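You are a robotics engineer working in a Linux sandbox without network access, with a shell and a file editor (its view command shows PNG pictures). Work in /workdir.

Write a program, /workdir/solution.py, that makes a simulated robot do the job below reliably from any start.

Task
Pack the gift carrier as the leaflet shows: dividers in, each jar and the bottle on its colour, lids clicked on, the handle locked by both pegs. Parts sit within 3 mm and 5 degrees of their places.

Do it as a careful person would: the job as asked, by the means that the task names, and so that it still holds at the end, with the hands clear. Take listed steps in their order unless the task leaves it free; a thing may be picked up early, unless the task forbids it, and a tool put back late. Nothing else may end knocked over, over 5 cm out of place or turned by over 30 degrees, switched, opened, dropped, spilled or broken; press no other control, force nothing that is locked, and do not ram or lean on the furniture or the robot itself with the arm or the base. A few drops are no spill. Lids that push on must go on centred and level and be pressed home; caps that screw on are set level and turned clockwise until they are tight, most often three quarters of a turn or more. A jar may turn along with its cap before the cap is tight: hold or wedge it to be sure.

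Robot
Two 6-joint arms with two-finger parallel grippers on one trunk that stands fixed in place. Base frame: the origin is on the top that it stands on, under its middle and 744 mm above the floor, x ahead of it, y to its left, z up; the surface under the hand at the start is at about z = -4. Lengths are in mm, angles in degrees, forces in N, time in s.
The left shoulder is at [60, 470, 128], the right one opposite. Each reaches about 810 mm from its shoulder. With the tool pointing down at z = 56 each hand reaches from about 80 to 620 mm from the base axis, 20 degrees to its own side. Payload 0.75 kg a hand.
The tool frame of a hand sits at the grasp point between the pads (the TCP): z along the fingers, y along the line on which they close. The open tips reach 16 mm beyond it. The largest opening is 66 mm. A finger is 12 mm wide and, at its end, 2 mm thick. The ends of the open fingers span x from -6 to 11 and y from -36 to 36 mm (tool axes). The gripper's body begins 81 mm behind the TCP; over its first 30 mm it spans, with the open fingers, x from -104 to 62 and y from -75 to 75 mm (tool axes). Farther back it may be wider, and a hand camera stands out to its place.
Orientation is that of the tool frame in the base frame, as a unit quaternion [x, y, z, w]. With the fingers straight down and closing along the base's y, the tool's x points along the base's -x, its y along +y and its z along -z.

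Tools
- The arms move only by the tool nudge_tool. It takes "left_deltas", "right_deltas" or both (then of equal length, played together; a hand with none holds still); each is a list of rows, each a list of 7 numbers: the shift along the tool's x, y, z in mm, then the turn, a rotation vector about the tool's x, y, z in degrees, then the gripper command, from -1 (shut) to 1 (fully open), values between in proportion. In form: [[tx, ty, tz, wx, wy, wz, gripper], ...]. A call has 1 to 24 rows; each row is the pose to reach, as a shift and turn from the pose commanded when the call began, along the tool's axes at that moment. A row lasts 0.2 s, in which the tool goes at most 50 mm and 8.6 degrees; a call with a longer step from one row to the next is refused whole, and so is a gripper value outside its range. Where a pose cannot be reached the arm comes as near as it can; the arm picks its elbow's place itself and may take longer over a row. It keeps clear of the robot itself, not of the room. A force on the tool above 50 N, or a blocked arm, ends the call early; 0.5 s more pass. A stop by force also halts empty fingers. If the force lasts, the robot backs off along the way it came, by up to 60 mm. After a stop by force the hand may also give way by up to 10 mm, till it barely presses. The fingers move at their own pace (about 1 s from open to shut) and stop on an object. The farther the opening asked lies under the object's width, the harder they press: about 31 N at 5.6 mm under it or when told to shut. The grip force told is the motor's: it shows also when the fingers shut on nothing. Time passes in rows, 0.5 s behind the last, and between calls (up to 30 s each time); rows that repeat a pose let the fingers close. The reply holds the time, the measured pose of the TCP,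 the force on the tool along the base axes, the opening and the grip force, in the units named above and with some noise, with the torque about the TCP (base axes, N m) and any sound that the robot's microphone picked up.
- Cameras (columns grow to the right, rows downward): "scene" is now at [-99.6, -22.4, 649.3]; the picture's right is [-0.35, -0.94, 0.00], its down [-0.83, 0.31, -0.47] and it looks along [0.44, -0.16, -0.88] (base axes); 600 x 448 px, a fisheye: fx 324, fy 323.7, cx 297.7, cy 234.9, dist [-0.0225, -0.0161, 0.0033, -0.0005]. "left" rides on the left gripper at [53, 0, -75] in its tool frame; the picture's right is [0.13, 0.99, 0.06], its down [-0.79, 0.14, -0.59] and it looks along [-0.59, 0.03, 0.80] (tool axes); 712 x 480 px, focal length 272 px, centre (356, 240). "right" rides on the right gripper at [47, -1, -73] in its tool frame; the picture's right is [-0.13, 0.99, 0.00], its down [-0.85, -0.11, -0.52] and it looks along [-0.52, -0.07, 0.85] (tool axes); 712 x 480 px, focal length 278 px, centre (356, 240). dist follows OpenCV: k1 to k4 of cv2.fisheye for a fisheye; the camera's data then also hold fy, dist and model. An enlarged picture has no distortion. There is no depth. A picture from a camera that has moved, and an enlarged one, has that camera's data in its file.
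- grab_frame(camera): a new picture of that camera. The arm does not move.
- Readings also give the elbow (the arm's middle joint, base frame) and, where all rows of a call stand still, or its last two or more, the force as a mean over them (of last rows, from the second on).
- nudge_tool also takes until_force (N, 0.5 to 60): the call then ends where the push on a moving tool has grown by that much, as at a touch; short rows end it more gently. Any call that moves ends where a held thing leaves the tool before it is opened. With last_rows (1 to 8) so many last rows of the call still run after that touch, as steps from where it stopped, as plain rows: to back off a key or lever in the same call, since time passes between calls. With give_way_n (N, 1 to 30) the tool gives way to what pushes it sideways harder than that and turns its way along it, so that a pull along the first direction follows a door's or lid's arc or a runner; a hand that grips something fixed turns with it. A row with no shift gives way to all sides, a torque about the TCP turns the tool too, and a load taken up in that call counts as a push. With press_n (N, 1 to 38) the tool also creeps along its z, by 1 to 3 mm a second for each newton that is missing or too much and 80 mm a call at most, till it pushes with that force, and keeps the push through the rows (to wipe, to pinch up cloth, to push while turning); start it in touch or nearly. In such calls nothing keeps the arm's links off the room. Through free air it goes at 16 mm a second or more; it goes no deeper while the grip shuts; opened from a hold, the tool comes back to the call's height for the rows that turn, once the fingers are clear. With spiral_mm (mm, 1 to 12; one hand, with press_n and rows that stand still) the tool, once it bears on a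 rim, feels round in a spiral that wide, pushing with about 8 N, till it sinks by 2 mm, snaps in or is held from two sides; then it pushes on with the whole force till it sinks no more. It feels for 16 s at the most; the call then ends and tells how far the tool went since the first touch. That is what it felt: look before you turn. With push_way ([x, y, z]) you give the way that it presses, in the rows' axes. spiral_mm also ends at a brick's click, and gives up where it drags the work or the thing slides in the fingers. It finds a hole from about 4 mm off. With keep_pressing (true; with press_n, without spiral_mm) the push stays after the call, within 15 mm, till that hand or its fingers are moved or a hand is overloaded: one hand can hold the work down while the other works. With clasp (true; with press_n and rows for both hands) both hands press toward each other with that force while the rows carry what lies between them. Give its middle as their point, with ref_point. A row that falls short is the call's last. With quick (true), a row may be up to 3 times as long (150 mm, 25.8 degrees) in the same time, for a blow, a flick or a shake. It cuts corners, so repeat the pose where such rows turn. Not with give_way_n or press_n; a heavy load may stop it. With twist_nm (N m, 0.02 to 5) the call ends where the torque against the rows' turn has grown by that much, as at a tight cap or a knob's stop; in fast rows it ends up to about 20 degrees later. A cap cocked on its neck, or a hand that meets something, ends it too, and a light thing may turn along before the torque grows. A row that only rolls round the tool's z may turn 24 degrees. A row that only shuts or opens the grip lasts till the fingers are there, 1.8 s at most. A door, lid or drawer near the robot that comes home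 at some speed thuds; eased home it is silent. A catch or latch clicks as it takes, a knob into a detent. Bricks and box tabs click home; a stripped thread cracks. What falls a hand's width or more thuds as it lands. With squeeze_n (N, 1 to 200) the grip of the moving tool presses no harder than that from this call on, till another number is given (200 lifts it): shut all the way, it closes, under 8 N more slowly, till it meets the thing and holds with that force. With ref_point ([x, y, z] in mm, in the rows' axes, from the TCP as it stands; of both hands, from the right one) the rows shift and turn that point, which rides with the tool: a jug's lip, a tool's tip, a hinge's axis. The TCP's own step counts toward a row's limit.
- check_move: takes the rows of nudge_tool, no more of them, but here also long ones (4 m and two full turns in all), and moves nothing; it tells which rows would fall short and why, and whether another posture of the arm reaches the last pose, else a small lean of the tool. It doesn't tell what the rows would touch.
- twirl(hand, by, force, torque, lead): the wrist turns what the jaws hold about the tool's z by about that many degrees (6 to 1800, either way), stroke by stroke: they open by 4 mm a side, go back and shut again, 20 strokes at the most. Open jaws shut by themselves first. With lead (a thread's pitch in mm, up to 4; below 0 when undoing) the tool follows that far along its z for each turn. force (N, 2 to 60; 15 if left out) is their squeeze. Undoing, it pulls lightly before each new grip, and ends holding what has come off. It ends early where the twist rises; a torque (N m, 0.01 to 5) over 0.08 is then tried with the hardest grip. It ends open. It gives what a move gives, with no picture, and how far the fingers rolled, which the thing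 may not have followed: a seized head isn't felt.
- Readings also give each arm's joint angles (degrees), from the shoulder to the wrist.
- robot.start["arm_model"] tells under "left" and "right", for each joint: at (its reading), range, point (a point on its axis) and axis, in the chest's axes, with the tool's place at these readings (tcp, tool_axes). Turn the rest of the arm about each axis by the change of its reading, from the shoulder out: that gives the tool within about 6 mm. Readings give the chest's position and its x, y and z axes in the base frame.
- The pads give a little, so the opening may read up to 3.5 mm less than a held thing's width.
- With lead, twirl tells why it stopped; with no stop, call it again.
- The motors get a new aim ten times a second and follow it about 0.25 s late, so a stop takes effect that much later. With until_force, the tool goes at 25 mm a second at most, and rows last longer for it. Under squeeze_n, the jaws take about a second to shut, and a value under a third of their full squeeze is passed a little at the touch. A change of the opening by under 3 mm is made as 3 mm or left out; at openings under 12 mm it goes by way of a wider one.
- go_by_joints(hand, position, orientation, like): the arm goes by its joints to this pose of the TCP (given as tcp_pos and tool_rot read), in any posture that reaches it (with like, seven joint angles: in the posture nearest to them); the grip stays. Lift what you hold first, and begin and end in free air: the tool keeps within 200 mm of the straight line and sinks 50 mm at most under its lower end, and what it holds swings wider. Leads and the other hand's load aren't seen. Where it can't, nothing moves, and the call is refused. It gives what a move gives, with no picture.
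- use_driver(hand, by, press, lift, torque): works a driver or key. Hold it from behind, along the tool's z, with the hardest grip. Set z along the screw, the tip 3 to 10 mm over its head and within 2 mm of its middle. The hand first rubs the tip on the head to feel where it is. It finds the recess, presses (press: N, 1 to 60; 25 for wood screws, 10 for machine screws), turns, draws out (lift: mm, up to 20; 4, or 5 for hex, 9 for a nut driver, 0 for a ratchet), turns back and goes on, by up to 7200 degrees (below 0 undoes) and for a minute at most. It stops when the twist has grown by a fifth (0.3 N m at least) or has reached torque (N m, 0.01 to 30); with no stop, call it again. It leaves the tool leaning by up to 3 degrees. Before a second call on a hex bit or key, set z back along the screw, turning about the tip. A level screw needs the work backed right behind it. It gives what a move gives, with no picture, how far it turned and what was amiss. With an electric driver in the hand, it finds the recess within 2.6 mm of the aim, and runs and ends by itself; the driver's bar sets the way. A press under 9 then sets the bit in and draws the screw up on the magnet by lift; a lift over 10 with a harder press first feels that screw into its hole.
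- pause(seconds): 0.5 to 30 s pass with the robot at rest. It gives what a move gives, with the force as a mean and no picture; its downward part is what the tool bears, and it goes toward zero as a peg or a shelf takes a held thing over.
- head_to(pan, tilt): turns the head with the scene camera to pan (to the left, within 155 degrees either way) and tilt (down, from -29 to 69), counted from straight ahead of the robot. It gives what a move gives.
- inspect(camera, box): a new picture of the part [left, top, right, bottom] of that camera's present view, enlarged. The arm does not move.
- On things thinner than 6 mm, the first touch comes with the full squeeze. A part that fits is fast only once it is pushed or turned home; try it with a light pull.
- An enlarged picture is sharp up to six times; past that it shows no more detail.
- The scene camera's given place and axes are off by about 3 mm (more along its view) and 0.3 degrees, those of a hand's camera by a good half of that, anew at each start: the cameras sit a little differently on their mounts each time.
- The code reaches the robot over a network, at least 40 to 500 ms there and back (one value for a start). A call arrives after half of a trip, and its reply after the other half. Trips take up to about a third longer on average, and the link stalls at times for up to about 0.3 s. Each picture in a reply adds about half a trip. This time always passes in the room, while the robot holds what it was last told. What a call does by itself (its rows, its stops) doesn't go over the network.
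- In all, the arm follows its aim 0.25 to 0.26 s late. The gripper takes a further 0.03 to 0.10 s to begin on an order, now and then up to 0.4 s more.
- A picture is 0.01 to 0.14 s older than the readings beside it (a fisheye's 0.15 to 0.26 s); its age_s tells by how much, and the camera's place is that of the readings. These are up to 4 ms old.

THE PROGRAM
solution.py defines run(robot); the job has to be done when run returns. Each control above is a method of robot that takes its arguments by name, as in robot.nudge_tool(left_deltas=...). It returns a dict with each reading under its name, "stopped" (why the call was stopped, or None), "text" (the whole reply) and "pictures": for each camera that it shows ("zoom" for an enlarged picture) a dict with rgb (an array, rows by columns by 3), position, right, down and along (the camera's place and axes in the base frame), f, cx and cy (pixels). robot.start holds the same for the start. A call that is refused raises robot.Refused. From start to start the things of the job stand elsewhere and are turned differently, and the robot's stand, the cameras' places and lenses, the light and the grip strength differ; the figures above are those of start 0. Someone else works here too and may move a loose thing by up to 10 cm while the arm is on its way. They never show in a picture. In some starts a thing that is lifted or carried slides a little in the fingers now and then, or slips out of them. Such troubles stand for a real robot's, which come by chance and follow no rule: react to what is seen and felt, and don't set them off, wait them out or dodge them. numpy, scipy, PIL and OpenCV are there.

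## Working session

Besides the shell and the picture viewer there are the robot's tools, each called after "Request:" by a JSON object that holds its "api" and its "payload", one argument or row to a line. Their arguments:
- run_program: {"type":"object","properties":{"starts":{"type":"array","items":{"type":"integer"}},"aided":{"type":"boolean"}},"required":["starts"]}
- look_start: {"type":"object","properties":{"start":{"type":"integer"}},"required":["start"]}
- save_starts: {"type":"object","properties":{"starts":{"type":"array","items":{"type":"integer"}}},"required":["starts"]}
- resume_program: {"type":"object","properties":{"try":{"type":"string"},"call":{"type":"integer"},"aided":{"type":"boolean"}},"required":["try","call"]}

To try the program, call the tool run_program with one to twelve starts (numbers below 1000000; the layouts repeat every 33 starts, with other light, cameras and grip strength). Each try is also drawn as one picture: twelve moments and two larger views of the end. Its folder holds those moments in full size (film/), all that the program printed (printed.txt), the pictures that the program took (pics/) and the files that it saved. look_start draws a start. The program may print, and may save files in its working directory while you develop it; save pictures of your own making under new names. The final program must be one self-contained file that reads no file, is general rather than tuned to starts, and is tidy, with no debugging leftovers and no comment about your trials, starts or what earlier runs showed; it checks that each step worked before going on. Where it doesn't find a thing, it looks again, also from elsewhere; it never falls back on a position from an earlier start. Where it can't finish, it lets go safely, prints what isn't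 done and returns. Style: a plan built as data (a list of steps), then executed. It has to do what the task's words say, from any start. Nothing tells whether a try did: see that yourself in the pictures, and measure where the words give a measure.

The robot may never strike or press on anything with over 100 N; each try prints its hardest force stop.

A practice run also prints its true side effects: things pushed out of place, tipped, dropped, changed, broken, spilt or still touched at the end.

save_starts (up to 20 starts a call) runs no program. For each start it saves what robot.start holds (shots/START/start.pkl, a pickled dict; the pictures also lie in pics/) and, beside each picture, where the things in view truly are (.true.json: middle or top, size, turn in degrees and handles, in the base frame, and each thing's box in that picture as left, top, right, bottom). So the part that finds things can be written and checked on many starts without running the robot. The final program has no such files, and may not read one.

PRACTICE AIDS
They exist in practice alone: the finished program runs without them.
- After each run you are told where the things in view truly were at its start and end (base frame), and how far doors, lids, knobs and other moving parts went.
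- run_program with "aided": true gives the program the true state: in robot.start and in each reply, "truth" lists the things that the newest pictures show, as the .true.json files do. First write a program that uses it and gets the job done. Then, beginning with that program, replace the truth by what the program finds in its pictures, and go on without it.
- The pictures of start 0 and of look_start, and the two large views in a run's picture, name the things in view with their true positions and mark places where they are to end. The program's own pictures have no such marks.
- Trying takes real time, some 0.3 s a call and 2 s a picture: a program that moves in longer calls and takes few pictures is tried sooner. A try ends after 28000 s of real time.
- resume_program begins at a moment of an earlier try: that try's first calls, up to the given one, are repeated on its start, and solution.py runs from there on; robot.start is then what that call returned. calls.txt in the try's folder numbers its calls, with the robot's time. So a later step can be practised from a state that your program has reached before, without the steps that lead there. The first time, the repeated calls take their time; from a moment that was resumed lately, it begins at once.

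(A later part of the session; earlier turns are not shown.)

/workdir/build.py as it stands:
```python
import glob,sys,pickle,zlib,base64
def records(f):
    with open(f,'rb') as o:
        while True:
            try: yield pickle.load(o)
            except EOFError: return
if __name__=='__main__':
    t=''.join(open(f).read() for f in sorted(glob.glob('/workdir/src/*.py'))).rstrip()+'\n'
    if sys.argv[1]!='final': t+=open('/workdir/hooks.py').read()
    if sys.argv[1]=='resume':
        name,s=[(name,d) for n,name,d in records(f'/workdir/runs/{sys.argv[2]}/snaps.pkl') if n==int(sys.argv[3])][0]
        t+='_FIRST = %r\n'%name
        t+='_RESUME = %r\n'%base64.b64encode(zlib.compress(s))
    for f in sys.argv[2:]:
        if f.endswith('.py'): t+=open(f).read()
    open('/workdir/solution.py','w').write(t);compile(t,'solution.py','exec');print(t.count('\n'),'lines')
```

Request:
{"api": "run_program", "payload": {
  "starts": [76,77,78,79,80,81,82,83,84,85],
  "aided": true
}}

```text
start 76: the program ran to its end; ended at 834 s after 634 calls; force stops 0; side effects: none; picture: runs/042_start76/film.png
truly, at the start (base frame, mm): gift carrier middle [271.0, 23.0, 12.0], turned -94.0 degrees; long divider middle [330.0, 243.0, 11.0], turned 114.0 degrees; short divider middle [294.0, 227.0, 11.0], turned 114.0 degrees; short divider middle [258.0, 211.0, 11.0], turned 114.0 degrees; star anise jar middle [333.0, -141.0, 21.0], turned -103.0 degrees; cinnamon jar middle [331.0, -214.0, 21.0], turned 177.0 degrees; clove jar middle [310.0, -327.0, 21.0], turned 112.0 degrees; cardamom jar middle [229.0, -329.0, 21.0], turned 30.0 degrees; coriander jar middle [406.0, -355.0, 21.0], turned -35.0 degrees; fish sauce bottle middle [458.0, -255.0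, 36.0], turned -63.0 degrees; carrying handle middle [417.0, 158.0, 52.0], turned -95.0 degrees; locking peg middle [241.0, 404.0, -2.0], turned 159.0 degrees; locking peg middle [151.0, -248.0, -2.0], turned -121.0 degrees; jar lid middle [115.0, -108.0, -2.0], turned -64.0 degrees; jar lid middle [204.0, 457.0, -2.0], turned -49.0 degrees; jar lid middle [188.0, -466.0, -2.0], turned -120.0 degrees
truly, at the end (base frame, mm): gift carrier middle [271.0, 23.0, 12.0], turned -94.0 degrees; long divider middle [271.0, 23.0, 17.0], turned 86.0 degrees; short divider middle [269.0, -6.0, 17.0], turned 176.0 degrees; short divider middle [274.0, 52.0, 17.0], turned 176.0 degrees; star anise jar middle [246.0, 84.0, 30.0], turned -106.0 degrees; cinnamon jar middle [243.0, 25.0, 30.0], turned -179.0 degrees; clove jar middle [239.0, -33.0, 30.0], turned 122.0 degrees; cardamom jar middle [305.0, 79.0, 30.0], turned 26.0 degrees; coriander jar middle [296.0, -39.0, 30.0], turned -8.0 degrees; fish sauce bottle middle [300.0, 21.0, 46.0], turned -52.0 degrees; carrying handle middle [271.0, 23.0, 60.0], turned -94.0 degrees; locking peg middle [280.0, 138.0, 17.0], turned 86.0 degrees; locking peg middle [264.0, -92.0, 17.0], turned -94.0 degrees; jar lid middle [246.0, 84.0, 58.0], turned -64.0 degrees; jar lid middle [296.0, -39.0, 58.0], turned 143.0 degrees; jar lid middle [305.0, 79.0, 58.0], turned 162.0 degrees
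lid 2: the lid is not where it was seen
The carrier is packed and its handle is locked.
calls 634 cpu 79

start 77: the program ran to its end; ended at 928 s after 634 calls; force stops 0; side effects: none; picture: runs/042_start77/film.png
truly, at the start (base frame, mm): gift carrier middle [286.0, 71.0, 11.0], turned -104.0 degrees; long divider middle [374.0, 271.0, 10.0], turned 73.0 degrees; short divider middle [338.0, 282.0, 10.0], turned 73.0 degrees; short divider middle [302.0, 293.0, 10.0], turned 73.0 degrees; star anise jar middle [361.0, -352.0, 19.0], turned -158.0 degrees; cinnamon jar middle [390.0, -231.0, 19.0], turned 120.0 degrees; clove jar middle [320.0, -217.0, 19.0], turned -68.0 degrees; cardamom jar middle [206.0, -345.0, 19.0], turned 170.0 degrees; coriander jar middle [326.0, -118.0, 19.0], turned 110.0 degrees; fish sauce bottle middle [410.0, -147.0, 34.0], turned 71.0 degrees; carrying handle middle [440.0, 203.0, 49.0], turned -104.0 degrees; locking peg middle [200.0, 297.0, -2.0], turned -30.0 degrees; locking peg middle [361.0, 387.0, -2.0], turned -135.0 degrees; jar lid middle [178.0, -102.0, -3.0], turned -76.0 degrees; jar lid middle [145.0, -176.0, -3.0], turned -169.0 degrees; jar lid middle [65.0, -214.0, -3.0], turned -62.0 degrees
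truly, at the end (base frame, mm): gift carrier middle [286.0, 71.0, 11.0], turned -104.0 degrees; long divider middle [286.0, 70.0, 16.0], turned 76.0 degrees; short divider middle [279.0, 43.0, 16.0], turned -14.0 degrees; short divider middle [293.0, 97.0, 16.0], turned -14.0 degrees; star anise jar middle [272.0, 132.0, 29.0], turned -126.0 degrees; cinnamon jar middle [258.0, 78.0, 29.0], turned 128.0 degrees; clove jar middle [245.0, 23.0, 29.0], turned -83.0 degrees; cardamom jar middle [327.0, 118.0, 29.0], turned 64.0 degrees; coriander jar middle [300.0, 9.0, 29.0], turned 88.0 degrees; fish sauce bottle middle [313.0, 64.0, 44.0], turned 131.0 degrees; carrying handle middle [286.0, 70.0, 57.0], turned -104.0 degrees; locking peg middle [313.0, 178.0, 16.0], turned 76.0 degrees; locking peg middle [259.0, -37.0, 16.0], turned -104.0 degrees; jar lid middle [258.0, 78.0, 55.0], turned -61.0 degrees; jar lid middle [300.0, 9.0, 55.0], turned 147.0 degrees; jar lid middle [245.0, 23.0, 55.0], turned -107.0 degrees
The carrier is packed and its handle is locked.
calls 634 cpu 79

start 78: the program ran to its end; ended at 850 s after 674 calls; force stops 0; side effects: none; picture: runs/042_start78/film.png
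truly, at the start (base frame, mm): gift carrier middle [304.0, -9.0, 23.0], turned -89.0 degrees; long divider middle [182.0, 182.0, 22.0], turned 69.0 degrees; short divider middle [141.0, 198.0, 22.0], turned 69.0 degrees; short divider middle [101.0, 213.0, 22.0], turned 69.0 degrees; star anise jar middle [472.0, -194.0, 33.0], turned -92.0 degrees; cinnamon jar middle [407.0, -410.0, 33.0], turned -29.0 degrees; cardamom jar middle [321.0, -379.0, 33.0], turned 103.0 degrees; clove jar middle [324.0, -186.0, 33.0], turned -5.0 degrees; coriander jar middle [401.0, -191.0, 33.0], turned -89.0 degrees; fish sauce bottle middle [308.0, -308.0, 50.0], turned -46.0 degrees; carrying handle middle [481.0, 159.0, 67.0], turned -101.0 degrees; locking peg middle [323.0, 200.0, 8.0], turned -137.0 degrees; locking peg middle [147.0, -325.0, 8.0], turned 169.0 degrees; jar lid middle [136.0, -188.0, 8.0], turned 37.0 degrees; jar lid middle [190.0, -266.0, 8.0], turned -78.0 degrees; jar lid middle [206.0, 438.0, 8.0], turned -176.0 degrees
truly, at the end (base frame, mm): gift carrier middle [304.0, -9.0, 23.0], turned -89.0 degrees; long divider middle [304.0, -8.0, 29.0], turned 91.0 degrees; short divider middle [305.0, -41.0, 29.0], turned 1.0 degrees; short divider middle [304.0, 23.0, 29.0], turned 1.0 degrees; star anise jar middle [270.0, 55.0, 44.0], turned -83.0 degrees; cinnamon jar middle [272.0, -9.0, 44.0], turned 2.0 degrees; cardamom jar middle [274.0, -73.0, 44.0], turned 113.0 degrees; clove jar middle [334.0, 57.0, 44.0], turned 10.0 degrees; coriander jar middle [338.0, -73.0, 44.0], turned -80.0 degrees; fish sauce bottle middle [336.0, -8.0, 61.0], turned -32.0 degrees; carrying handle middle [304.0, -9.0, 76.0], turned -89.0 degrees; locking peg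 middle [307.0, -136.0, 29.0], turned -89.0 degrees; locking peg middle [301.0, 119.0, 29.0], turned 91.0 degrees; jar lid middle [274.0, -73.0, 74.0], turned 20.0 degrees; jar lid middle [272.0, -9.0, 74.0], turned -90.0 degrees; jar lid middle [338.0, -73.0, 74.0], turned -91.0 degrees
jar 1: the jar is not where it was seen
The carrier is packed and its handle is locked.
calls 674 cpu 73

start 79: the program ran to its end; ended at 980 s after 673 calls; force stops 0; side effects: none; picture: runs/042_start79/film.png
truly, at the start (base frame, mm): gift carrier middle [264.0, 17.0, 19.0], turned 96.0 degrees; long divider middle [342.0, 277.0, 18.0], turned 75.0 degrees; short divider middle [304.0, 287.0, 18.0], turned 75.0 degrees; short divider middle [265.0, 297.0, 18.0], turned 75.0 degrees; star anise jar middle [378.0, -193.0, 27.0], turned -102.0 degrees; cinnamon jar middle [275.0, -354.0, 27.0], turned -42.0 degrees; cardamom jar middle [291.0, -155.0, 27.0], turned 140.0 degrees; clove jar middle [484.0, -167.0, 27.0], turned 39.0 degrees; coriander jar middle [461.0, -262.0, 27.0], turned -146.0 degrees; fish sauce bottle middle [355.0, -408.0, 43.0], turned -146.0 degrees; carrying handle middle [384.0, 208.0, 59.0], turned -101.0 degrees; locking peg middle [284.0, 416.0, 5.0], turned 148.0 degrees; locking peg middle [163.0, 389.0, 5.0], turned -3.0 degrees; jar lid middle [94.0, -36.0, 4.0], turned 42.0 degrees; jar lid middle [209.0, -211.0, 4.0], turned -64.0 degrees; jar lid middle [199.0, -287.0, 4.0], turned -37.0 degrees
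truly, at the end (base frame, mm): gift carrier middle [264.0, 17.0, 19.0], turned 96.0 degrees; long divider middle [264.0, 17.0, 24.0], turned 97.0 degrees; short divider middle [261.0, 46.0, 24.0], turned 6.0 degrees; short divider middle [268.0, -13.0, 24.0], turned -174.0 degrees; star anise jar middle [300.0, -40.0, 37.0], turned -88.0 degrees; cinnamon jar middle [294.0, 20.0, 37.0], turned -21.0 degrees; cardamom jar middle [287.0, 79.0, 37.0], turned 146.0 degrees; clove jar middle [240.0, -47.0, 37.0], turned 53.0 degrees; coriander jar middle [228.0, 72.0, 37.0], turned -125.0 degrees; fish sauce bottle middle [234.0, 12.0, 53.0], turned -95.0 degrees; carrying handle middle [263.0, 17.0, 67.0], turned -84.0 degrees; locking peg middle [277.0, -100.0, 24.0], turned -84.0 degrees; locking peg middle [251.0, 134.0, 24.0], turned 96.0 degrees; jar lid middle [294.0, 20.0, 65.0], turned 48.0 degrees; jar lid middle [228.0, 72.0, 65.0], turned -73.0 degrees; jar lid middle [300.0, -40.0, 65.0], turned -31.0 degrees
peg 2: the peg is not where it was seen
The carrier is packed and its handle is locked.
calls 673 cpu 76

start 80: the program ran to its end; ended at 810 s after 652 calls; force stops 0; side effects: none; picture: runs/042_start80/film.png
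truly, at the start (base frame, mm): gift carrier middle [268.0, 5.0, 15.0], turned -97.0 degrees; long divider middle [306.0, 219.0, 14.0], turned 84.0 degrees; short divider middle [268.0, 223.0, 14.0], turned 84.0 degrees; short divider middle [231.0, 227.0, 14.0], turned 84.0 degrees; star anise jar middle [367.0, -247.0, 24.0], turned -120.0 degrees; cinnamon jar middle [281.0, -334.0, 24.0], turned -132.0 degrees; clove jar middle [382.0, -147.0, 24.0], turned -30.0 degrees; cardamom jar middle [280.0, -224.0, 24.0], turned -155.0 degrees; coriander jar middle [225.0, -174.0, 24.0], turned -85.0 degrees; fish sauce bottle middle [168.0, -378.0, 39.0], turned 145.0 degrees; carrying handle middle [396.0, 133.0, 54.0], turned -107.0 degrees; locking peg middle [100.0, 295.0, 2.0], turned 138.0 degrees; locking peg middle [322.0, 360.0, 2.0], turned 112.0 degrees; jar lid middle [101.0, -107.0, 2.0], turned -110.0 degrees; jar lid middle [189.0, -285.0, 2.0], turned -89.0 degrees; jar lid middle [88.0, -286.0, 2.0], turned 5.0 degrees
truly, at the end (base frame, mm): gift carrier middle [268.0, 4.0, 15.0], turned -97.0 degrees; long divider middle [268.0, 5.0, 20.0], turned 83.0 degrees; short divider middle [265.0, -23.0, 20.0], turned 173.0 degrees; short divider middle [272.0, 32.0, 20.0], turned 173.0 degrees; star anise jar middle [247.0, 63.0, 33.0], turned -113.0 degrees; cinnamon jar middle [241.0, 8.0, 33.0], turned -124.0 degrees; clove jar middle [234.0, -49.0, 33.0], turned -38.0 degrees; cardamom jar middle [302.0, 56.0, 33.0], turned -164.0 degrees; coriander jar middle [289.0, -55.0, 33.0], turned -107.0 degrees; fish sauce bottle middle [296.0, 1.0, 48.0], turned -80.0 degrees; carrying handle middle [269.0, 5.0, 61.0], turned -97.0 degrees; locking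 peg middle [282.0, 115.0, 20.0], turned 83.0 degrees; locking peg middle [255.0, -106.0, 20.0], turned -97.0 degrees; jar lid middle [241.0, 8.0, 59.0], turned -158.0 degrees; jar lid middle [234.0, -49.0, 59.0], turned -112.0 degrees; jar lid middle [302.0, 56.0, 59.0], turned 104.0 degrees
The carrier is packed and its handle is locked.
calls 652 cpu 75

start 81: the program ran to its end; ended at 817 s after 664 calls; force stops 0; side effects: none; picture: runs/042_start81/film.png
truly, at the start (base frame, mm): gift carrier middle [282.0, 18.0, 19.0], turned -97.0 degrees; long divider middle [369.0, 253.0, 18.0], turned 93.0 degrees; short divider middle [329.0, 251.0, 18.0], turned 93.0 degrees; short divider middle [289.0, 250.0, 18.0], turned 93.0 degrees; star anise jar middle [384.0, -254.0, 28.0], turned -102.0 degrees; cinnamon jar middle [384.0, -89.0, 28.0], turned -125.0 degrees; clove jar middle [250.0, -443.0, 28.0], turned -88.0 degrees; cardamom jar middle [522.0, -352.0, 28.0], turned -89.0 degrees; coriander jar middle [496.0, -295.0, 28.0], turned 149.0 degrees; fish sauce bottle middle [352.0, -171.0, 44.0], turned 85.0 degrees; carrying handle middle [458.0, 212.0, 60.0], turned -98.0 degrees; locking peg middle [106.0, 251.0, 5.0], turned -178.0 degrees; locking peg middle [319.0, 365.0, 5.0], turned 134.0 degrees; jar lid middle [115.0, -95.0, 5.0], turned -105.0 degrees; jar lid middle [129.0, -216.0, 5.0], turned -115.0 degrees; jar lid middle [211.0, -288.0, 5.0], turned -164.0 degrees
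truly, at the end (base frame, mm): gift carrier middle [282.0, 18.0, 19.0], turned -97.0 degrees; long divider middle [282.0, 18.0, 24.0], turned 83.0 degrees; short divider middle [278.0, -12.0, 24.0], turned 173.0 degrees; short divider middle [285.0, 49.0, 24.0], turned 173.0 degrees; star anise jar middle [259.0, 81.0, 38.0], turned -78.0 degrees; cinnamon jar middle [252.0, 21.0, 38.0], turned -131.0 degrees; clove jar middle [244.0, -40.0, 38.0], turned -64.0 degrees; cardamom jar middle [319.0, 74.0, 38.0], turned -64.0 degrees; coriander jar middle [304.0, -45.0, 38.0], turned -142.0 degrees; fish sauce bottle middle [312.0, 15.0, 54.0], turned 71.0 degrees; carrying handle middle [282.0, 17.0, 68.0], turned -97.0 degrees; locking peg middle [296.0, 136.0, 25.0], turned 83.0 degrees; locking peg middle [267.0, -99.0, 25.0], turned -97.0 degrees; jar lid middle [259.0, 81.0, 66.0], turned -80.0 degrees; jar lid middle [244.0, -40.0, 66.0], turned -153.0 degrees; jar lid middle [252.0, 21.0, 66.0], turned -171.0 degrees
peg 2: the left arm was stopped: stopped in row 10 (left hand): the held thing left the tool; the commanded pose is now the measured one
The carrier is packed and its handle is locked.
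calls 664 cpu 76

start 82: the program ran to its end; ended at 802 s after 647 calls; force stops 0; side effects: none; picture: runs/042_start82/film.png
truly, at the start (base frame, mm): gift carrier middle [285.0, 85.0, 14.0], turned -93.0 degrees; long divider middle [350.0, 310.0, 13.0], turned 97.0 degrees; short divider middle [310.0, 305.0, 13.0], turned 97.0 degrees; short divider middle [270.0, 300.0, 13.0], turned 97.0 degrees; star anise jar middle [199.0, -348.0, 23.0], turned -114.0 degrees; cinnamon jar middle [315.0, -103.0, 23.0], turned -126.0 degrees; cardamom jar middle [337.0, -337.0, 23.0], turned -149.0 degrees; clove jar middle [264.0, -212.0, 23.0], turned 115.0 degrees; coriander jar middle [364.0, -222.0, 23.0], turned 13.0 degrees; fish sauce bottle middle [432.0, -124.0, 39.0], turned -156.0 degrees; carrying handle middle [416.0, 249.0, 55.0], turned -91.0 degrees; locking peg middle [406.0, 95.0, 0.0], turned 58.0 degrees; locking peg middle [381.0, 461.0, 0.0], turned -165.0 degrees; jar lid middle [118.0, 3.0, 0.0], turned -25.0 degrees; jar lid middle [101.0, -130.0, 0.0], turned -43.0 degrees; jar lid middle [65.0, -231.0, 0.0], turned -101.0 degrees
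truly, at the end (base frame, mm): gift carrier middle [286.0, 84.0, 14.0], turned -93.0 degrees; long divider middle [286.0, 84.0, 19.0], turned 87.0 degrees; short divider middle [284.0, 54.0, 19.0], turned 177.0 degrees; short divider middle [288.0, 114.0, 19.0], turned 177.0 degrees; star anise jar middle [259.0, 145.0, 33.0], turned 123.0 degrees; cinnamon jar middle [255.0, 87.0, 33.0], turned -114.0 degrees; cardamom jar middle [252.0, 27.0, 33.0], turned -137.0 degrees; clove jar middle [319.0, 144.0, 33.0], turned -29.0 degrees; coriander jar middle [312.0, 22.0, 33.0], turned 17.0 degrees; fish sauce bottle middle [316.0, 82.0, 49.0], turned -122.0 degrees; carrying handle middle [286.0, 85.0, 63.0], turned -93.0 degrees; locking peg middle [279.0, -34.0, 20.0], turned -93.0 degrees; locking peg middle [293.0, 203.0, 20.0], turned 87.0 degrees; jar lid middle [252.0, 27.0, 61.0], turned 15.0 degrees; jar lid middle [255.0, 87.0, 61.0], turned -1.0 degrees; jar lid middle [319.0, 144.0, 61.0], turned -30.0 degrees
The carrier is packed and its handle is locked.
calls 647 cpu 69

start 83: the program ran to its end; ended at 941 s after 623 calls; force stops 0; side effects: none; picture: runs/042_start83/film.png
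truly, at the start (base frame, mm): gift carrier middle [256.0, -20.0, 14.0], turned -87.0 degrees; long divider middle [222.0, 212.0, 13.0], turned 72.0 degrees; short divider middle [182.0, 225.0, 13.0], turned 72.0 degrees; short divider middle [141.0, 238.0, 13.0], turned 72.0 degrees; star anise jar middle [451.0, -394.0, 23.0], turned -56.0 degrees; cinnamon jar middle [255.0, -360.0, 23.0], turned -102.0 degrees; clove jar middle [281.0, -263.0, 23.0], turned -80.0 degrees; cardamom jar middle [313.0, -173.0, 23.0], turned 54.0 degrees; coriander jar middle [413.0, -146.0, 23.0], turned -46.0 degrees; fish sauce bottle middle [432.0, -257.0, 41.0], turned 165.0 degrees; carrying handle middle [400.0, 191.0, 58.0], turned -109.0 degrees; locking peg middle [120.0, 351.0, -1.0], turned -67.0 degrees; locking peg middle [297.0, 369.0, -1.0], turned 116.0 degrees; jar lid middle [108.0, -2.0, -1.0], turned 96.0 degrees; jar lid middle [208.0, -245.0, -1.0], turned 81.0 degrees; jar lid middle [78.0, -335.0, -1.0], turned -39.0 degrees
truly, at the end (base frame, mm): gift carrier middle [256.0, -20.0, 14.0], turned -87.0 degrees; long divider middle [256.0, -20.0, 19.0], turned 93.0 degrees; short divider middle [258.0, -52.0, 19.0], turned -177.0 degrees; short divider middle [254.0, 12.0, 19.0], turned -177.0 degrees; star anise jar middle [221.0, 43.0, 34.0], turned -23.0 degrees; cinnamon jar middle [224.0, -21.0, 34.0], turned -76.0 degrees; clove jar middle [228.0, -86.0, 34.0], turned -76.0 degrees; cardamom jar middle [285.0, 46.0, 34.0], turned 19.0 degrees; coriander jar middle [291.0, -83.0, 34.0], turned -43.0 degrees; fish sauce bottle middle [288.0, -18.0, 51.0], turned -170.0 degrees; carrying handle middle [257.0, -20.0, 66.0], turned -87.0 degrees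; locking peg middle [250.0, 106.0, 20.0], turned 93.0 degrees; locking peg middle [264.0, -146.0, 20.0], turned -87.0 degrees; jar lid middle [221.0, 43.0, 64.0], turned 129.0 degrees; jar lid middle [228.0, -86.0, 64.0], turned 67.0 degrees; jar lid middle [285.0, 46.0, 64.0], turned 54.0 degrees
The carrier is packed and its handle is locked.
calls 623 cpu 72

start 84: the program ran to its end; ended at 833 s after 603 calls; force stops 0; side effects: none; picture: runs/042_start84/film.png
truly, at the start (base frame, mm): gift carrier middle [263.0, -65.0, 20.0], turned -97.0 degrees; long divider middle [322.0, 154.0, 19.0], turned 104.0 degrees; short divider middle [283.0, 144.0, 19.0], turned 104.0 degrees; short divider middle [244.0, 135.0, 19.0], turned 104.0 degrees; star anise jar middle [291.0, -220.0, 29.0], turned -77.0 degrees; cinnamon jar middle [281.0, -306.0, 29.0], turned -126.0 degrees; clove jar middle [418.0, -252.0, 29.0], turned 97.0 degrees; cardamom jar middle [391.0, -439.0, 29.0], turned -32.0 degrees; coriander jar middle [375.0, -349.0, 29.0], turned -69.0 degrees; fish sauce bottle middle [329.0, -458.0, 45.0], turned 116.0 degrees; carrying handle middle [439.0, 105.0, 61.0], turned -106.0 degrees; locking peg middle [283.0, 279.0, 6.0], turned 77.0 degrees; locking peg middle [108.0, -120.0, 6.0], turned -79.0 degrees; jar lid middle [394.0, 318.0, 6.0], turned 118.0 degrees; jar lid middle [98.0, -238.0, 6.0], turned 169.0 degrees; jar lid middle [183.0, -399.0, 6.0], turned -58.0 degrees
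truly, at the end (base frame, mm): gift carrier middle [263.0, -67.0, 20.0], turned -97.0 degrees; long divider middle [264.0, -67.0, 25.0], turned 83.0 degrees; short divider middle [267.0, -37.0, 25.0], turned 173.0 degrees; short divider middle [260.0, -97.0, 25.0], turned -7.0 degrees; star anise jar middle [241.0, -3.0, 39.0], turned -115.0 degrees; cinnamon jar middle [232.0, -63.0, 39.0], turned -118.0 degrees; clove jar middle [226.0, -123.0, 39.0], turned 106.0 degrees; cardamom jar middle [301.0, -11.0, 39.0], turned 5.0 degrees; coriander jar middle [286.0, -130.0, 39.0], turned -62.0 degrees; fish sauce bottle middle [293.0, -70.0, 55.0], turned 153.0 degrees; carrying handle middle [263.0, -67.0, 70.0], turned -97.0 degrees; locking peg middle [277.0, 52.0, 26.0], turned 83.0 degrees; locking peg middle [249.0, -185.0, 26.0], turned -97.0 degrees; jar lid middle [241.0, -3.0, 67.0], turned 79.0 degrees; jar lid middle [232.0, -63.0, 67.0], turned 132.0 degrees; jar lid middle [301.0, -11.0, 67.0], turned 48.0 degrees
The carrier is packed and its handle is locked.
calls 603 cpu 70

start 85: the program ran to its end; ended at 846 s after 685 calls; force stops 0; side effects: none; picture: runs/042_start85/film.png
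truly, at the start (base frame, mm): gift carrier middle [205.0, -24.0, 17.0], turned 83.0 degrees; long divider middle [199.0, 261.0, 16.0], turned 142.0 degrees; short divider middle [173.0, 228.0, 16.0], turned 142.0 degrees; short divider middle [146.0, 195.0, 16.0], turned 142.0 degrees; star anise jar middle [408.0, -164.0, 26.0], turned -75.0 degrees; cinnamon jar middle [271.0, -177.0, 26.0], turned -88.0 degrees; clove jar middle [289.0, -275.0, 26.0], turned 110.0 degrees; cardamom jar middle [404.0, -320.0, 26.0], turned -77.0 degrees; coriander jar middle [245.0, -390.0, 26.0], turned -69.0 degrees; fish sauce bottle middle [341.0, -156.0, 43.0], turned -38.0 degrees; carrying handle middle [323.0, 203.0, 60.0], turned -82.0 degrees; locking peg middle [46.0, 314.0, 2.0], turned 22.0 degrees; locking peg middle [110.0, -309.0, 2.0], turned -177.0 degrees; jar lid middle [72.0, -204.0, 2.0], turned -75.0 degrees; jar lid middle [148.0, -254.0, 2.0], turned -112.0 degrees; jar lid middle [365.0, 378.0, 2.0], turned 17.0 degrees
truly, at the end (base frame, mm): gift carrier middle [205.0, -24.0, 17.0], turned 83.0 degrees; long divider middle [205.0, -24.0, 22.0], turned 83.0 degrees; short divider middle [200.0, -56.0, 22.0], turned 173.0 degrees; short divider middle [209.0, 7.0, 22.0], turned 173.0 degrees; star anise jar middle [230.0, -90.0, 37.0], turned 8.0 degrees; cinnamon jar middle [238.0, -28.0, 37.0], turned -103.0 degrees; clove jar middle [245.0, 36.0, 37.0], turned 111.0 degrees; cardamom jar middle [166.0, -85.0, 37.0], turned -54.0 degrees; coriander jar middle [181.0, 42.0, 37.0], turned -87.0 degrees; fish sauce bottle middle [174.0, -22.0, 54.0], turned -45.0 degrees; carrying handle middle [205.0, -24.0, 69.0], turned -97.0 degrees; locking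 peg middle [219.0, 100.0, 23.0], turned 83.0 degrees; locking peg middle [189.0, -149.0, 23.0], turned -97.0 degrees; jar lid middle [230.0, -90.0, 67.0], turned -113.0 degrees; jar lid middle [238.0, -28.0, 67.0], turned -133.0 degrees; jar lid middle [245.0, 36.0, 67.0], turned -65.0 degrees
The carrier is packed and its handle is locked.
calls 685 cpu 76
```

```bash
cd /workdir && python3 chk.py $(ls runs | grep ^042_) 2>&1; cp -r src tmp/src_v6
```

```text
042_start76 div 0.5 0.7 1.2 end j1.0 j0.7 j0.4 j1.0 j0.6 b0.7 h0.6 p0.7/1 p0.8/4 | true jars 0.5 0.8 1.0 0.6 1.5 0.8 tilts p4 p4 snaps 5 watches 37
042_start77 div 0.4 0.2 0.6 end j0.3 j1.0 j0.3 j0.5 j0.5 b0.9 h0.8 p0.6/6 p0.5/4 | true jars 0.5 0.7 0.2 0.7 0.4 0.4 tilts p4 p4 snaps 5 watches 38
042_start78 div 0.5 0.6 0.6 end j0.7 j0.5 j0.3 j0.8 j1.0 b0.6 h0.7 p0.6/1 p0.5/3 | true jars 0.2 0.6 1.3 0.9 0.5 0.3 tilts p4 p4 snaps 5 watches 39
042_start79 div 0.8 0.4 0.6 end j1.0 j0.3 j0.4 j1.3 j0.8 b1.3 h1.2 p0.3/7 p0.5/3 | true jars 1.2 0.5 0.4 1.9 0.9 1.8 tilts p4 p4 snaps 5 watches 40
042_start80 div 0.9 0.7 0.7 end j1.1 j0.7 j0.6 j0.3 j1.3 b0.7 h0.7 p0.5/7 p0.6/5 | true jars 0.5 0.7 1.0 1.2 0.3 0.2 tilts p4 p4 snaps 5 watches 38
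042_start81 div 0.8 0.6 0.9 end j1.8 j0.3 j0.6 j0.3 j0.3 b0.7 h0.8 p0.5/1 p0.5/4 | true jars 0.6 0.9 2.5 0.2 0.2 0.6 tilts p90 p4 snaps 5 watches 37
042_start82 div 0.6 0.5 0.7 end j1.3 j1.2 j0.8 j0.4 j1.8 b0.4 h1.0 p0.5/8 p0.1/4 | true jars 1.1 1.4 1.0 1.7 0.7 0.5 tilts p4 p4 snaps 5 watches 37
042_start83 div 1.0 0.9 0.7 end j0.6 j0.2 j0.9 j1.0 j0.3 b1.0 h1.0 p0.7/5 p0.7/3 | true jars 0.8 0.9 0.3 0.3 1.3 0.5 tilts p4 p4 snaps 5 watches 37
042_start84 div 0.6 0.6 0.7 end j0.5 j0.6 j0.7 j0.6 j1.4 b0.9 h0.9 p0.5/1 p0.5/4 | true jars 1.0 1.0 0.3 1.2 0.4 0.3 tilts p4 p4 snaps 5 watches 36
042_start85 div 0.8 0.2 0.8 end j1.6 j1.5 j1.4 j0.8 j1.0 b1.4 h1.1 p0.8/6 p0.3/4 | true jars 2.0 1.8 1.4 1.5 1.0 1.9 tilts p4 p4 snaps 5 watches 42
```

```bash
cd /workdir && cat src/h_hands.py
```

```text
# ---------------------------------------------------------------- taking, carrying and seating

TOOL_DOUBT = spread(0.7, 0.7, 0.5, 0.15, 0.15, 0.2)
PEG_HOME, WELL_PLACED, MISS_ALLOWED, TURN_ALLOWED, TURN_DOUBT = 1.9, 2.3, 3.0, 5.0, 3.5


class Unseen(Setback):
    """The fingers hold a thing, but the cameras do not tell how."""


def travel(scene, arm, T):
    """Take a hand to a pose, with the other one out of the way unless it holds a thing out."""
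    if not scene.other(arm).held:
        park(scene, scene.other(arm))
    arm.drop_fix()
    arm.move(route(scene, arm, T))


def park(scene, arm):
    arm.drop_fix()
    if not arm.parked():
        arm.move(route(scene, arm, arm.home))


def study_arms(scene, views):
    """Look at the carrier from many postures, and so learn where the hands truly are."""
    shots = []
    for arm in scene.arms:
        for T in viewpoints(scene, arm, 7):
            travel(scene, arm, T)
            shots.append((arm, arm.view(), arm.q))
    for arm in scene.arms:
        park(scene, arm)
    for priors in ([spread(9, 9, 9, 3, 3, 3), spread(3, 3, 3, 1, 1, 1)], [spread(3, 3, 3, 1, 1, 1)]):
        looks = []
        for arm, view, q in shots:
            view.frame = camera = Frame(arm.footing @ forward(arm.side, q + arm.offsets) @ arm.camera.T)
            for prior in priors:
                covariances, shares = fit([view], [scene.carrier], {camera: prior}, scene.things)
            if shares[scene.carrier][0] > SURE:
                looks.append((arm, q, inv(scene.carrier.W) @ camera.W, covariances[camera]))
        scene.calibrate(looks, views)
    if min(sum(look[0] is arm for look in looks) for arm in scene.arms) < 3:
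        raise Setback("the hands' cameras do not show the carrier well enough")


def clear_of(scene, thing, T, gap=32):
    """The pose to which the tool retreats from T to be that far beyond a thing."""
    up = retreat(T)
    top = max((apply(part.W, part.shape.corners()) @ up).max() for part in scene.group(thing))
    return shift(*up * (top + gap - T[:3, 3] @ up)) @ T


def empty_hand(arm):
    arm.held, arm.pads.T = None, shift(*PAD)


def check_hold(scene, arm):
    """Raise a setback if the fingers have shut on nothing."""
    thing = arm.held
    if thing and arm.gap < max(0.8 * arm.hold.width - 4, 2):
        thing.fallen = scene.shaken = True
        scene.forget(thing)
        empty_hand(arm)
        raise Setback(f"the {thing.kind} has left the fingers")


def locate(scene, arm, thing):
    """Find, with the hand's camera, just where the hand is against a thing that rests. Gives the view."""
    views, before = [arm.view()], thing.T
    if thing.fallen:
        views.append(scene.zoom_on([thing], 30))
    for coarse, reach in ((True, 4.0), (False, 1.5)):
        priors = {thing: scene.resting(thing, reach, 1.0), arm.tool: spread(0.3, 0.3, 1.0, 0.3, 0.3, 0.1)}
        share, count = fit(views, scene.group(thing), priors, scene.solids(), coarse)[1][thing]
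    if share < SURE or count < 20:
        thing.T, thing.doubts = before, thing.doubts + 1
        thing.fallen |= thing.doubts > 1
        arm.drop_fix()
        raise Setback(f"the {thing.kind} is not where it was seen")
    if thing.fallen:
        scene.raise_to_table(thing)
    arm.keep_fix()
    return views[0]


def check_neighbours(scene, view, thing):
    """Raise a setback, once for each, if things that might now be in the hand's way have left their places."""
    near = [other for other in scene.loose() if other is not thing and not other.doubts
            and other.shape.distance(apply(inv(other.W), [thing.W[:3, 3]]))[0] < 150]
    gone = near and scene.gone([view, scene.zoom_on(near)], near, 0.45)
    if gone:
        for other in gone:
            other.doubts += 1
        raise Setback(f"a {gone[0].kind} nearby is not where it was seen")


def way_out(scene, thing):
    """The direction in which a part comes free: upward, unless it is a peg in its hole."""
    pinned = thing.kind == "peg" and scene.carrier.shape.distance(
        apply(inv(scene.carrier.W) @ thing.W, thing.shape.points)).min() < -1.5
    return thing.W[:3, :3] @ PARTS["peg"].out if pinned else EZ


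def take(scene, carry):
    """Grip a thing, and lift it or have the other hand leave it."""
    arm, giver, thing, hold = carry.arm, scene.other(carry.arm), carry.thing, carry.hold
    arm.tried.append(thing.W @ carry.taken)
    arm.opening = opening_at(scene, hold, thing.W)
    if arm.opening < arm.gap - 3:
        arm.fingers(arm.opening)
    travel(scene, arm, clear_of(scene, thing, thing.W @ carry.taken, 42 if thing.fallen else 32))
    check_neighbours(scene, locate(scene, arm, thing), thing)
    if scene.clearance([thing.W @ carry.taken], arm.points(), [thing], table=False)[0] < -1:
        raise Setback(f"the {thing.kind} needs another hold")
    arm.settle(clear_of(scene, thing, thing.W @ carry.taken, 22), hold.room / 8)
    arm.settle(thing.W @ carry.taken, 0.8)
    arm.fingers(0)
    if not hold.width - 4.5 < arm.gap < hold.width + 2.5:
        raise Setback(f"the fingers did not shut on the {thing.kind}")
    thing.attach(arm.pads)
    thing.T = thing.T @ carry.taken @ inv(carry.left)
    squared = inv(arm.pads.T) @ inv(carry.left)
    thing.T = pose(squared[:3, :3], (thing.T[0, 3], squared[1, 3], thing.T[2, 3]))
    arm.held, arm.hold, thing.fallen = thing, hold, False
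    if giver.held:
        empty_hand(giver)
        giver.fingers(giver.hold.width + giver.hold.room)
        giver.glide(giver.tool.T @ shift(z=-60), free=False)
    else:
        arm.glide(shift(*30 * way_out(scene, thing)) @ arm.tool.T, free=False)
    check_hold(scene, arm)


def look_at_carrier(scene, also=()):
    """A view from the scene camera, with the carrier fitted to it, and one from each hand.
    Those of parked hands are enlarged, and fitted to the carrier."""
    carrier, before = scene.carrier, scene.carrier.T
    things = [*scene.group(carrier), *also]
    views = [scene.zoom_on(things)]
    share, count = fit(views, [carrier], {carrier: scene.resting(carrier, 3.5, 0.05)}, scene.things)[1][carrier]
    if share < SURE or count < 30:
        carrier.T = before
        if count >= 30:
            raise Setback("the carrier is not where it was seen")
    for arm in scene.arms:
        if not arm.parked():
            views.append(arm.view())
            continue
        view = scene.zoom_on(things, arm=arm)
        share, count = fit([view], [carrier], {view.frame: PARKED_DOUBT}, scene.things)[1][carrier]
        if share > SURE and count > 60:
            views.append(view)
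    return views


def between_pads(arm):
    """Whether the held thing, as it is thought to lie, is between the pads and no wider there than they are apart."""
    pads = [PAD + (0, y * arm.gap, 0) for y in (0, -0.5, 0.5)]
    middle, *sides = arm.held.shape.distance(apply(inv(arm.held.W) @ arm.tool.T, pads))
    return middle < 3 and sum(sides) > -6.5


def watch(scene, arm, seat, reach=1.0):
    """Find just how the held thing lies in the fingers and against its seat.
    The farther it seems to have slid, the clearer the pictures have to show it."""
    thing, carrier = arm.held, scene.carrier
    check_hold(scene, arm)
    views = look_at_carrier(scene, [thing]) if seat.parent else [arm.view(), scene.zoom_on([thing])]
    load, before, fits = scene.group(thing), arm.pads.T, {}
    for stage, (wider, sunk) in enumerate(((reach, 0), (reach, 0), (2, 0), (2, 16), (4, 0))):
        if stage < 2 or max(fits) < 0.6:
            arm.pads.T = shift(*-sunk * arm.tool.T[2, :3]) @ before
            priors = {arm.pads: spread(3 * wider, 0.7 * reach, 3 * wider, 1.5 * reach, 5 * wider, reach)}
            shares = fit(views, load, priors, scene.things, coarse=stage > 0)[1]
            fits[between_pads(arm) * max(shares.values())[0] - 0.025 * min(stage, 3)] = arm.pads.T
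    if max(fits) < 0.45:
        arm.pads.T = before
        raise Unseen(f"the {thing.kind} is not to be seen in the fingers")
    arm.pads.T = fits[max(fits)]
    if seat.parent:
        priors.update({carrier: scene.resting(carrier, 1.0, 0.05), arm.tool: TOOL_DOUBT})
        if seat.parent is not carrier:
            priors[seat.parent] = scene.resting(seat.parent, 1.0, 0.1)
    fit(views, [*load, *seat.chain()[1:]], priors, scene.things, coarse=False)
    arm.keep_fix()


def open_hand(arm, parent):
    """Let go of the held thing, which from now on rides on parent."""
    arm.held.attach(parent)
    empty_hand(arm)
    arm.fingers(arm.hold.width + min(arm.hold.room, ROOM_TO_LEAVE))


def rise_over(scene, arm, thing):
    arm.glide(clear_of(scene, thing, arm.tool.T), free=False)


def let_go(scene, arm, parent=None):
    thing = arm.held
    open_hand(arm, parent)
    if not arm.hold.seats:
        arm.glide(arm.tool.T @ shift(z=-35), free=False)
    rise_over(scene, arm, thing)


def set_down(scene, arm, place):
    """Put the held thing on the table."""
    thing = arm.held

    def tool_at(height):
        return shift(z=height) @ place @ inv(thing.W) @ arm.tool.T

    travel(scene, arm, tool_at(15))
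    with contextlib.suppress(Unseen):
        watch(scene, arm, Frame(place), 0.25)
    arm.lower(tool_at(-1.5))
    let_go(scene, arm)
    thing.T = pose(place[:3, :3], (*thing.T[:2, 3], thing.shape.laid(place[:3, :3], scene.level)[2, 3]))
    thing.fallen = lean(place) > 30
    locate(scene, arm, thing)


def hold_out(scene, arm, place):
    """Hold the thing in the air, for the other hand to take."""
    travel(scene, arm, place @ inv(arm.held.W) @ arm.tool.T)
    with contextlib.suppress(Unseen):
        watch(scene, arm, Frame(place))
    arm.held.fallen = True


def tool_for(arm, seat, height, aside=(0, 0, 0)):
    """The pose of the tool that has the held part so far out of its seat."""
    return seat.W @ shift(*PARTS[arm.held.kind].out * height + aside) @ inv(arm.held.W) @ arm.tool.T


def way_left(thing, seat):
    corners = thing.shape.corners()
    return ((apply(inv(seat.W) @ thing.W, corners) - corners) @ PARTS[thing.kind].out).max()


def check_drag(scene, before):
    if norm(between(before, scene.carrier.T) * (1, 1, 1, 2, 2, 2)) > 4:
        raise Setback("the carrier is being pushed along")


def pass_mouth(scene, arm, seat, mouth):
    """Try lightly, again and again, till the held part gets past a height at which it may catch."""
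    thing, before = arm.held, scene.carrier.T
    part, rng = PARTS[thing.kind], np.random.default_rng(len(arm.tried))
    for attempt in range(12):
        aside = np.cross(part.out, rng.normal(size=3)) * min(0.1 * attempt, 0.7)
        arm.settle(tool_for(arm, seat, mouth + 3, aside), part.play, 3)
        arm.glide(tool_for(arm, seat, mouth - 6, aside), 2, free=False)
        watch(scene, arm, seat, 0.5)
        if way_left(thing, seat) < mouth - 2:
            return
        check_drag(scene, before)
        arm.glide(tool_for(arm, seat, mouth + 9), 4, free=False)
        if norm(rotvec(arm.pads.T)) > 25:
            break
    raise Setback(f"the {thing.kind} does not go in")


def enter(scene, arm, seat):
    """Bring the held part to its seat and lead it in."""
    mouths = np.multiply(PARTS[arm.held.kind].mouths, scene.scale)
    travel(scene, arm, tool_for(arm, seat, mouths[0] + 12))
    watch(scene, arm, seat)
    for mouth in mouths:
        pass_mouth(scene, arm, seat, mouth)


def slide(scene, arm, seat, height, leeway, push=0):
    """Slide the held part on, in short strokes, down to some height over its seat, easing it where it binds."""
    thing, before = arm.held, scene.carrier.T
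    out, rng = PARTS[thing.kind].out, np.random.default_rng(0)
    for attempt in range(6):
        aside = np.cross(out, rng.normal(size=3)) * min(0.5 * attempt, 1.5)
        way = way_left(thing, seat) - height
        for goal in np.linspace(height + way, height, int(abs(way) / 12) + 2)[1:]:
            arm.glide(tool_for(arm, seat, goal, aside), 3, free=False)
            if way_left(thing, seat) > goal + 6:
                break
        else:
            if push:
                arm.move([tool_for(arm, seat, height - 1, aside)] * 2, -push * seat.W[:3, :3] @ out, free=False)
            if way_left(thing, seat) < height + leeway:
                return
        arm.glide(tool_for(arm, seat, way_left(thing, seat) + 4), 3, free=False)
        watch(scene, arm, seat, 0.6)
        check_drag(scene, before)
    raise Setback(f"the {thing.kind} does not go home")


def centre(arm, seat):
    """Lift the held jar or bottle a little and stand it down again, till it is in the middle of its cell."""
    aside, floor = np.zeros(3), np.clip(between(seat.W, arm.held.W)[2] - 1, -0.5, 1.5)
    for attempt in range(8):
        miss = between(seat.W, arm.held.W)[:3] * (1, 1, 0)
        if norm(miss) < 0.7 + 0.07 * attempt:
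            break
        if attempt:
            aside -= 0.5 * miss
        arm.glide(tool_for(arm, seat, floor + 5, aside), 3)
        arm.glide(tool_for(arm, seat, floor, aside), 2, free=False)


def slot_in(scene, arm, seat):
    """Seat a divider or the handle."""
    enter(scene, arm, seat)
    slide(scene, arm, seat, 0, 3, push=4)
    arm.relax()
    let_go(scene, arm, scene.carrier)


def stand_in(scene, arm, seat):
    """Stand a jar or the bottle in its cell."""
    enter(scene, arm, seat)
    slide(scene, arm, seat, -0.5, 5)
    centre(arm, seat)
    let_go(scene, arm, scene.carrier)


def poking(arm, point, direction):
    """The present pose of the tool on the held part, shifted so that shut fingers would touch it at a point."""
    hold = inv(arm.held.W) @ arm.tool.T
    tips = apply(hold, [TIP - 5.5 * EX, TIP + 5.5 * EX])
    weights = np.exp(2 * (tips - tips.mean(0)) @ direction)
    return shift(*point - weights @ tips / weights.sum()) @ hold


def click_on(scene, arm, seat):
    """Set a lid on its jar, and press on its middle with the shut fingers, harder and harder, till it clicks."""
    lid = arm.held
    arm.sounds = ""
    enter(scene, arm, seat)
    jar = seat.parent
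    arm.settle(tool_for(arm, seat, 3.5, between(jar.W, jar.seat.W)[:3] * (1, 1, 0)), 0.8, 2)
    touching = seat.W @ poking(arm, lid.shape.bounds()[1] * EZ, -EZ)
    open_hand(arm, jar)
    lid.T = seat.T
    arm.glide(shift(z=9) @ touching, free=False)
    arm.fingers(0)
    arm.settle(shift(z=5) @ touching, 1.5)
    for force in (5, 12, 19, 26, 32, 37, 42):
        if not clicked(arm):
            arm.move([touching] * 3, -force * EZ, free=False)
    arm.relax()
    rise_over(scene, arm, lid)
    arm.fingers(40)
    if not clicked(arm):
        lid.attach(None)
        lid.fallen = True
        raise Setback("the lid does not click")


def clicked(arm):
    return "snap" in arm.sounds or "click" in arm.sounds


def pin_in(scene, arm, seat):
    """Put a peg most of the way in, let go, and nudge it home with the shut fingers."""
    peg = arm.held
    enter(scene, arm, seat)
    slide(scene, arm, seat, 4.5, 3)
    low, high = peg.shape.bounds()
    touching = poking(arm, np.array([low[0], 0, (low[2] + high[2]) / 2]), EX)
    arm.relax()
    open_hand(arm, scene.carrier)
    for beyond in (2, 4, 6):
        arm.settle(seat.W @ shift(-13) @ touching, 1.2)
        arm.fingers(0)
        arm.glide(seat.W @ shift(beyond) @ touching, 2, free=False)
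        arm.glide(seat.W @ shift(-10) @ touching, free=False)
        arm.fingers(40)
        peg.T = seat.T @ shift(-1.5)
        if measure(scene, look_at_carrier(scene), peg, arm)[0] < PEG_HOME:
            break
    rise_over(scene, arm, peg)


def nearest_like(thing, seat):
    """Of the poses in which a part would look as in a seat, the one nearest to its own."""
    period = KINDS[thing.kind].period
    turn = heading(inv(seat.W) @ thing.W)
    return seat.T @ pose(rz(turn if period < 180 else turn - wrap(turn, period)))


def measure(scene, views, thing, arm=None):
    """How far, in mm and in degrees, a part that was let go is from its seat, which it cannot lie below."""
    carrier, seat = scene.carrier, nearest_like(thing, thing.seat)
    priors = {thing: spread(1.5, 0.7, 1.5, 2, 2, 1), carrier: scene.resting(carrier, 0.5, 0.05)}
    if thing.kind in ("jar", "bottle"):
        thing.T = pose(seat[:3, :3], (*thing.T[:2, 3], seat[2, 3]))
        priors[thing] = scene.resting(thing, 2.5 if scene.shaken else 1.5, 0.2)
    elif "divider" in thing.kind:
        thing.T = seat @ twist(between(seat, thing.T) * (0, 0, 1, 0, 1, 0))
        priors[thing] = spread(0.3, 0.5, 0.8, 1, 1, 0.4)
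    fit(views, scene.group(thing), {thing: priors[thing]}, scene.things)
    if arm:
        priors[arm.tool] = TOOL_DOUBT
    shares = fit(views, [*scene.group(thing), carrier], priors, scene.things, coarse=False)[1]
    if any(share < 0.4 and count > 15 for share, count in shares.values()):
        return np.inf, np.inf
    middle = shift(*thing.shape.bounds().mean(0))
    miss = between(seat @ middle, thing.T @ middle)
    miss[2] = max(miss[2], 0)
    return norm(miss[:3]), norm(miss[3:])
```

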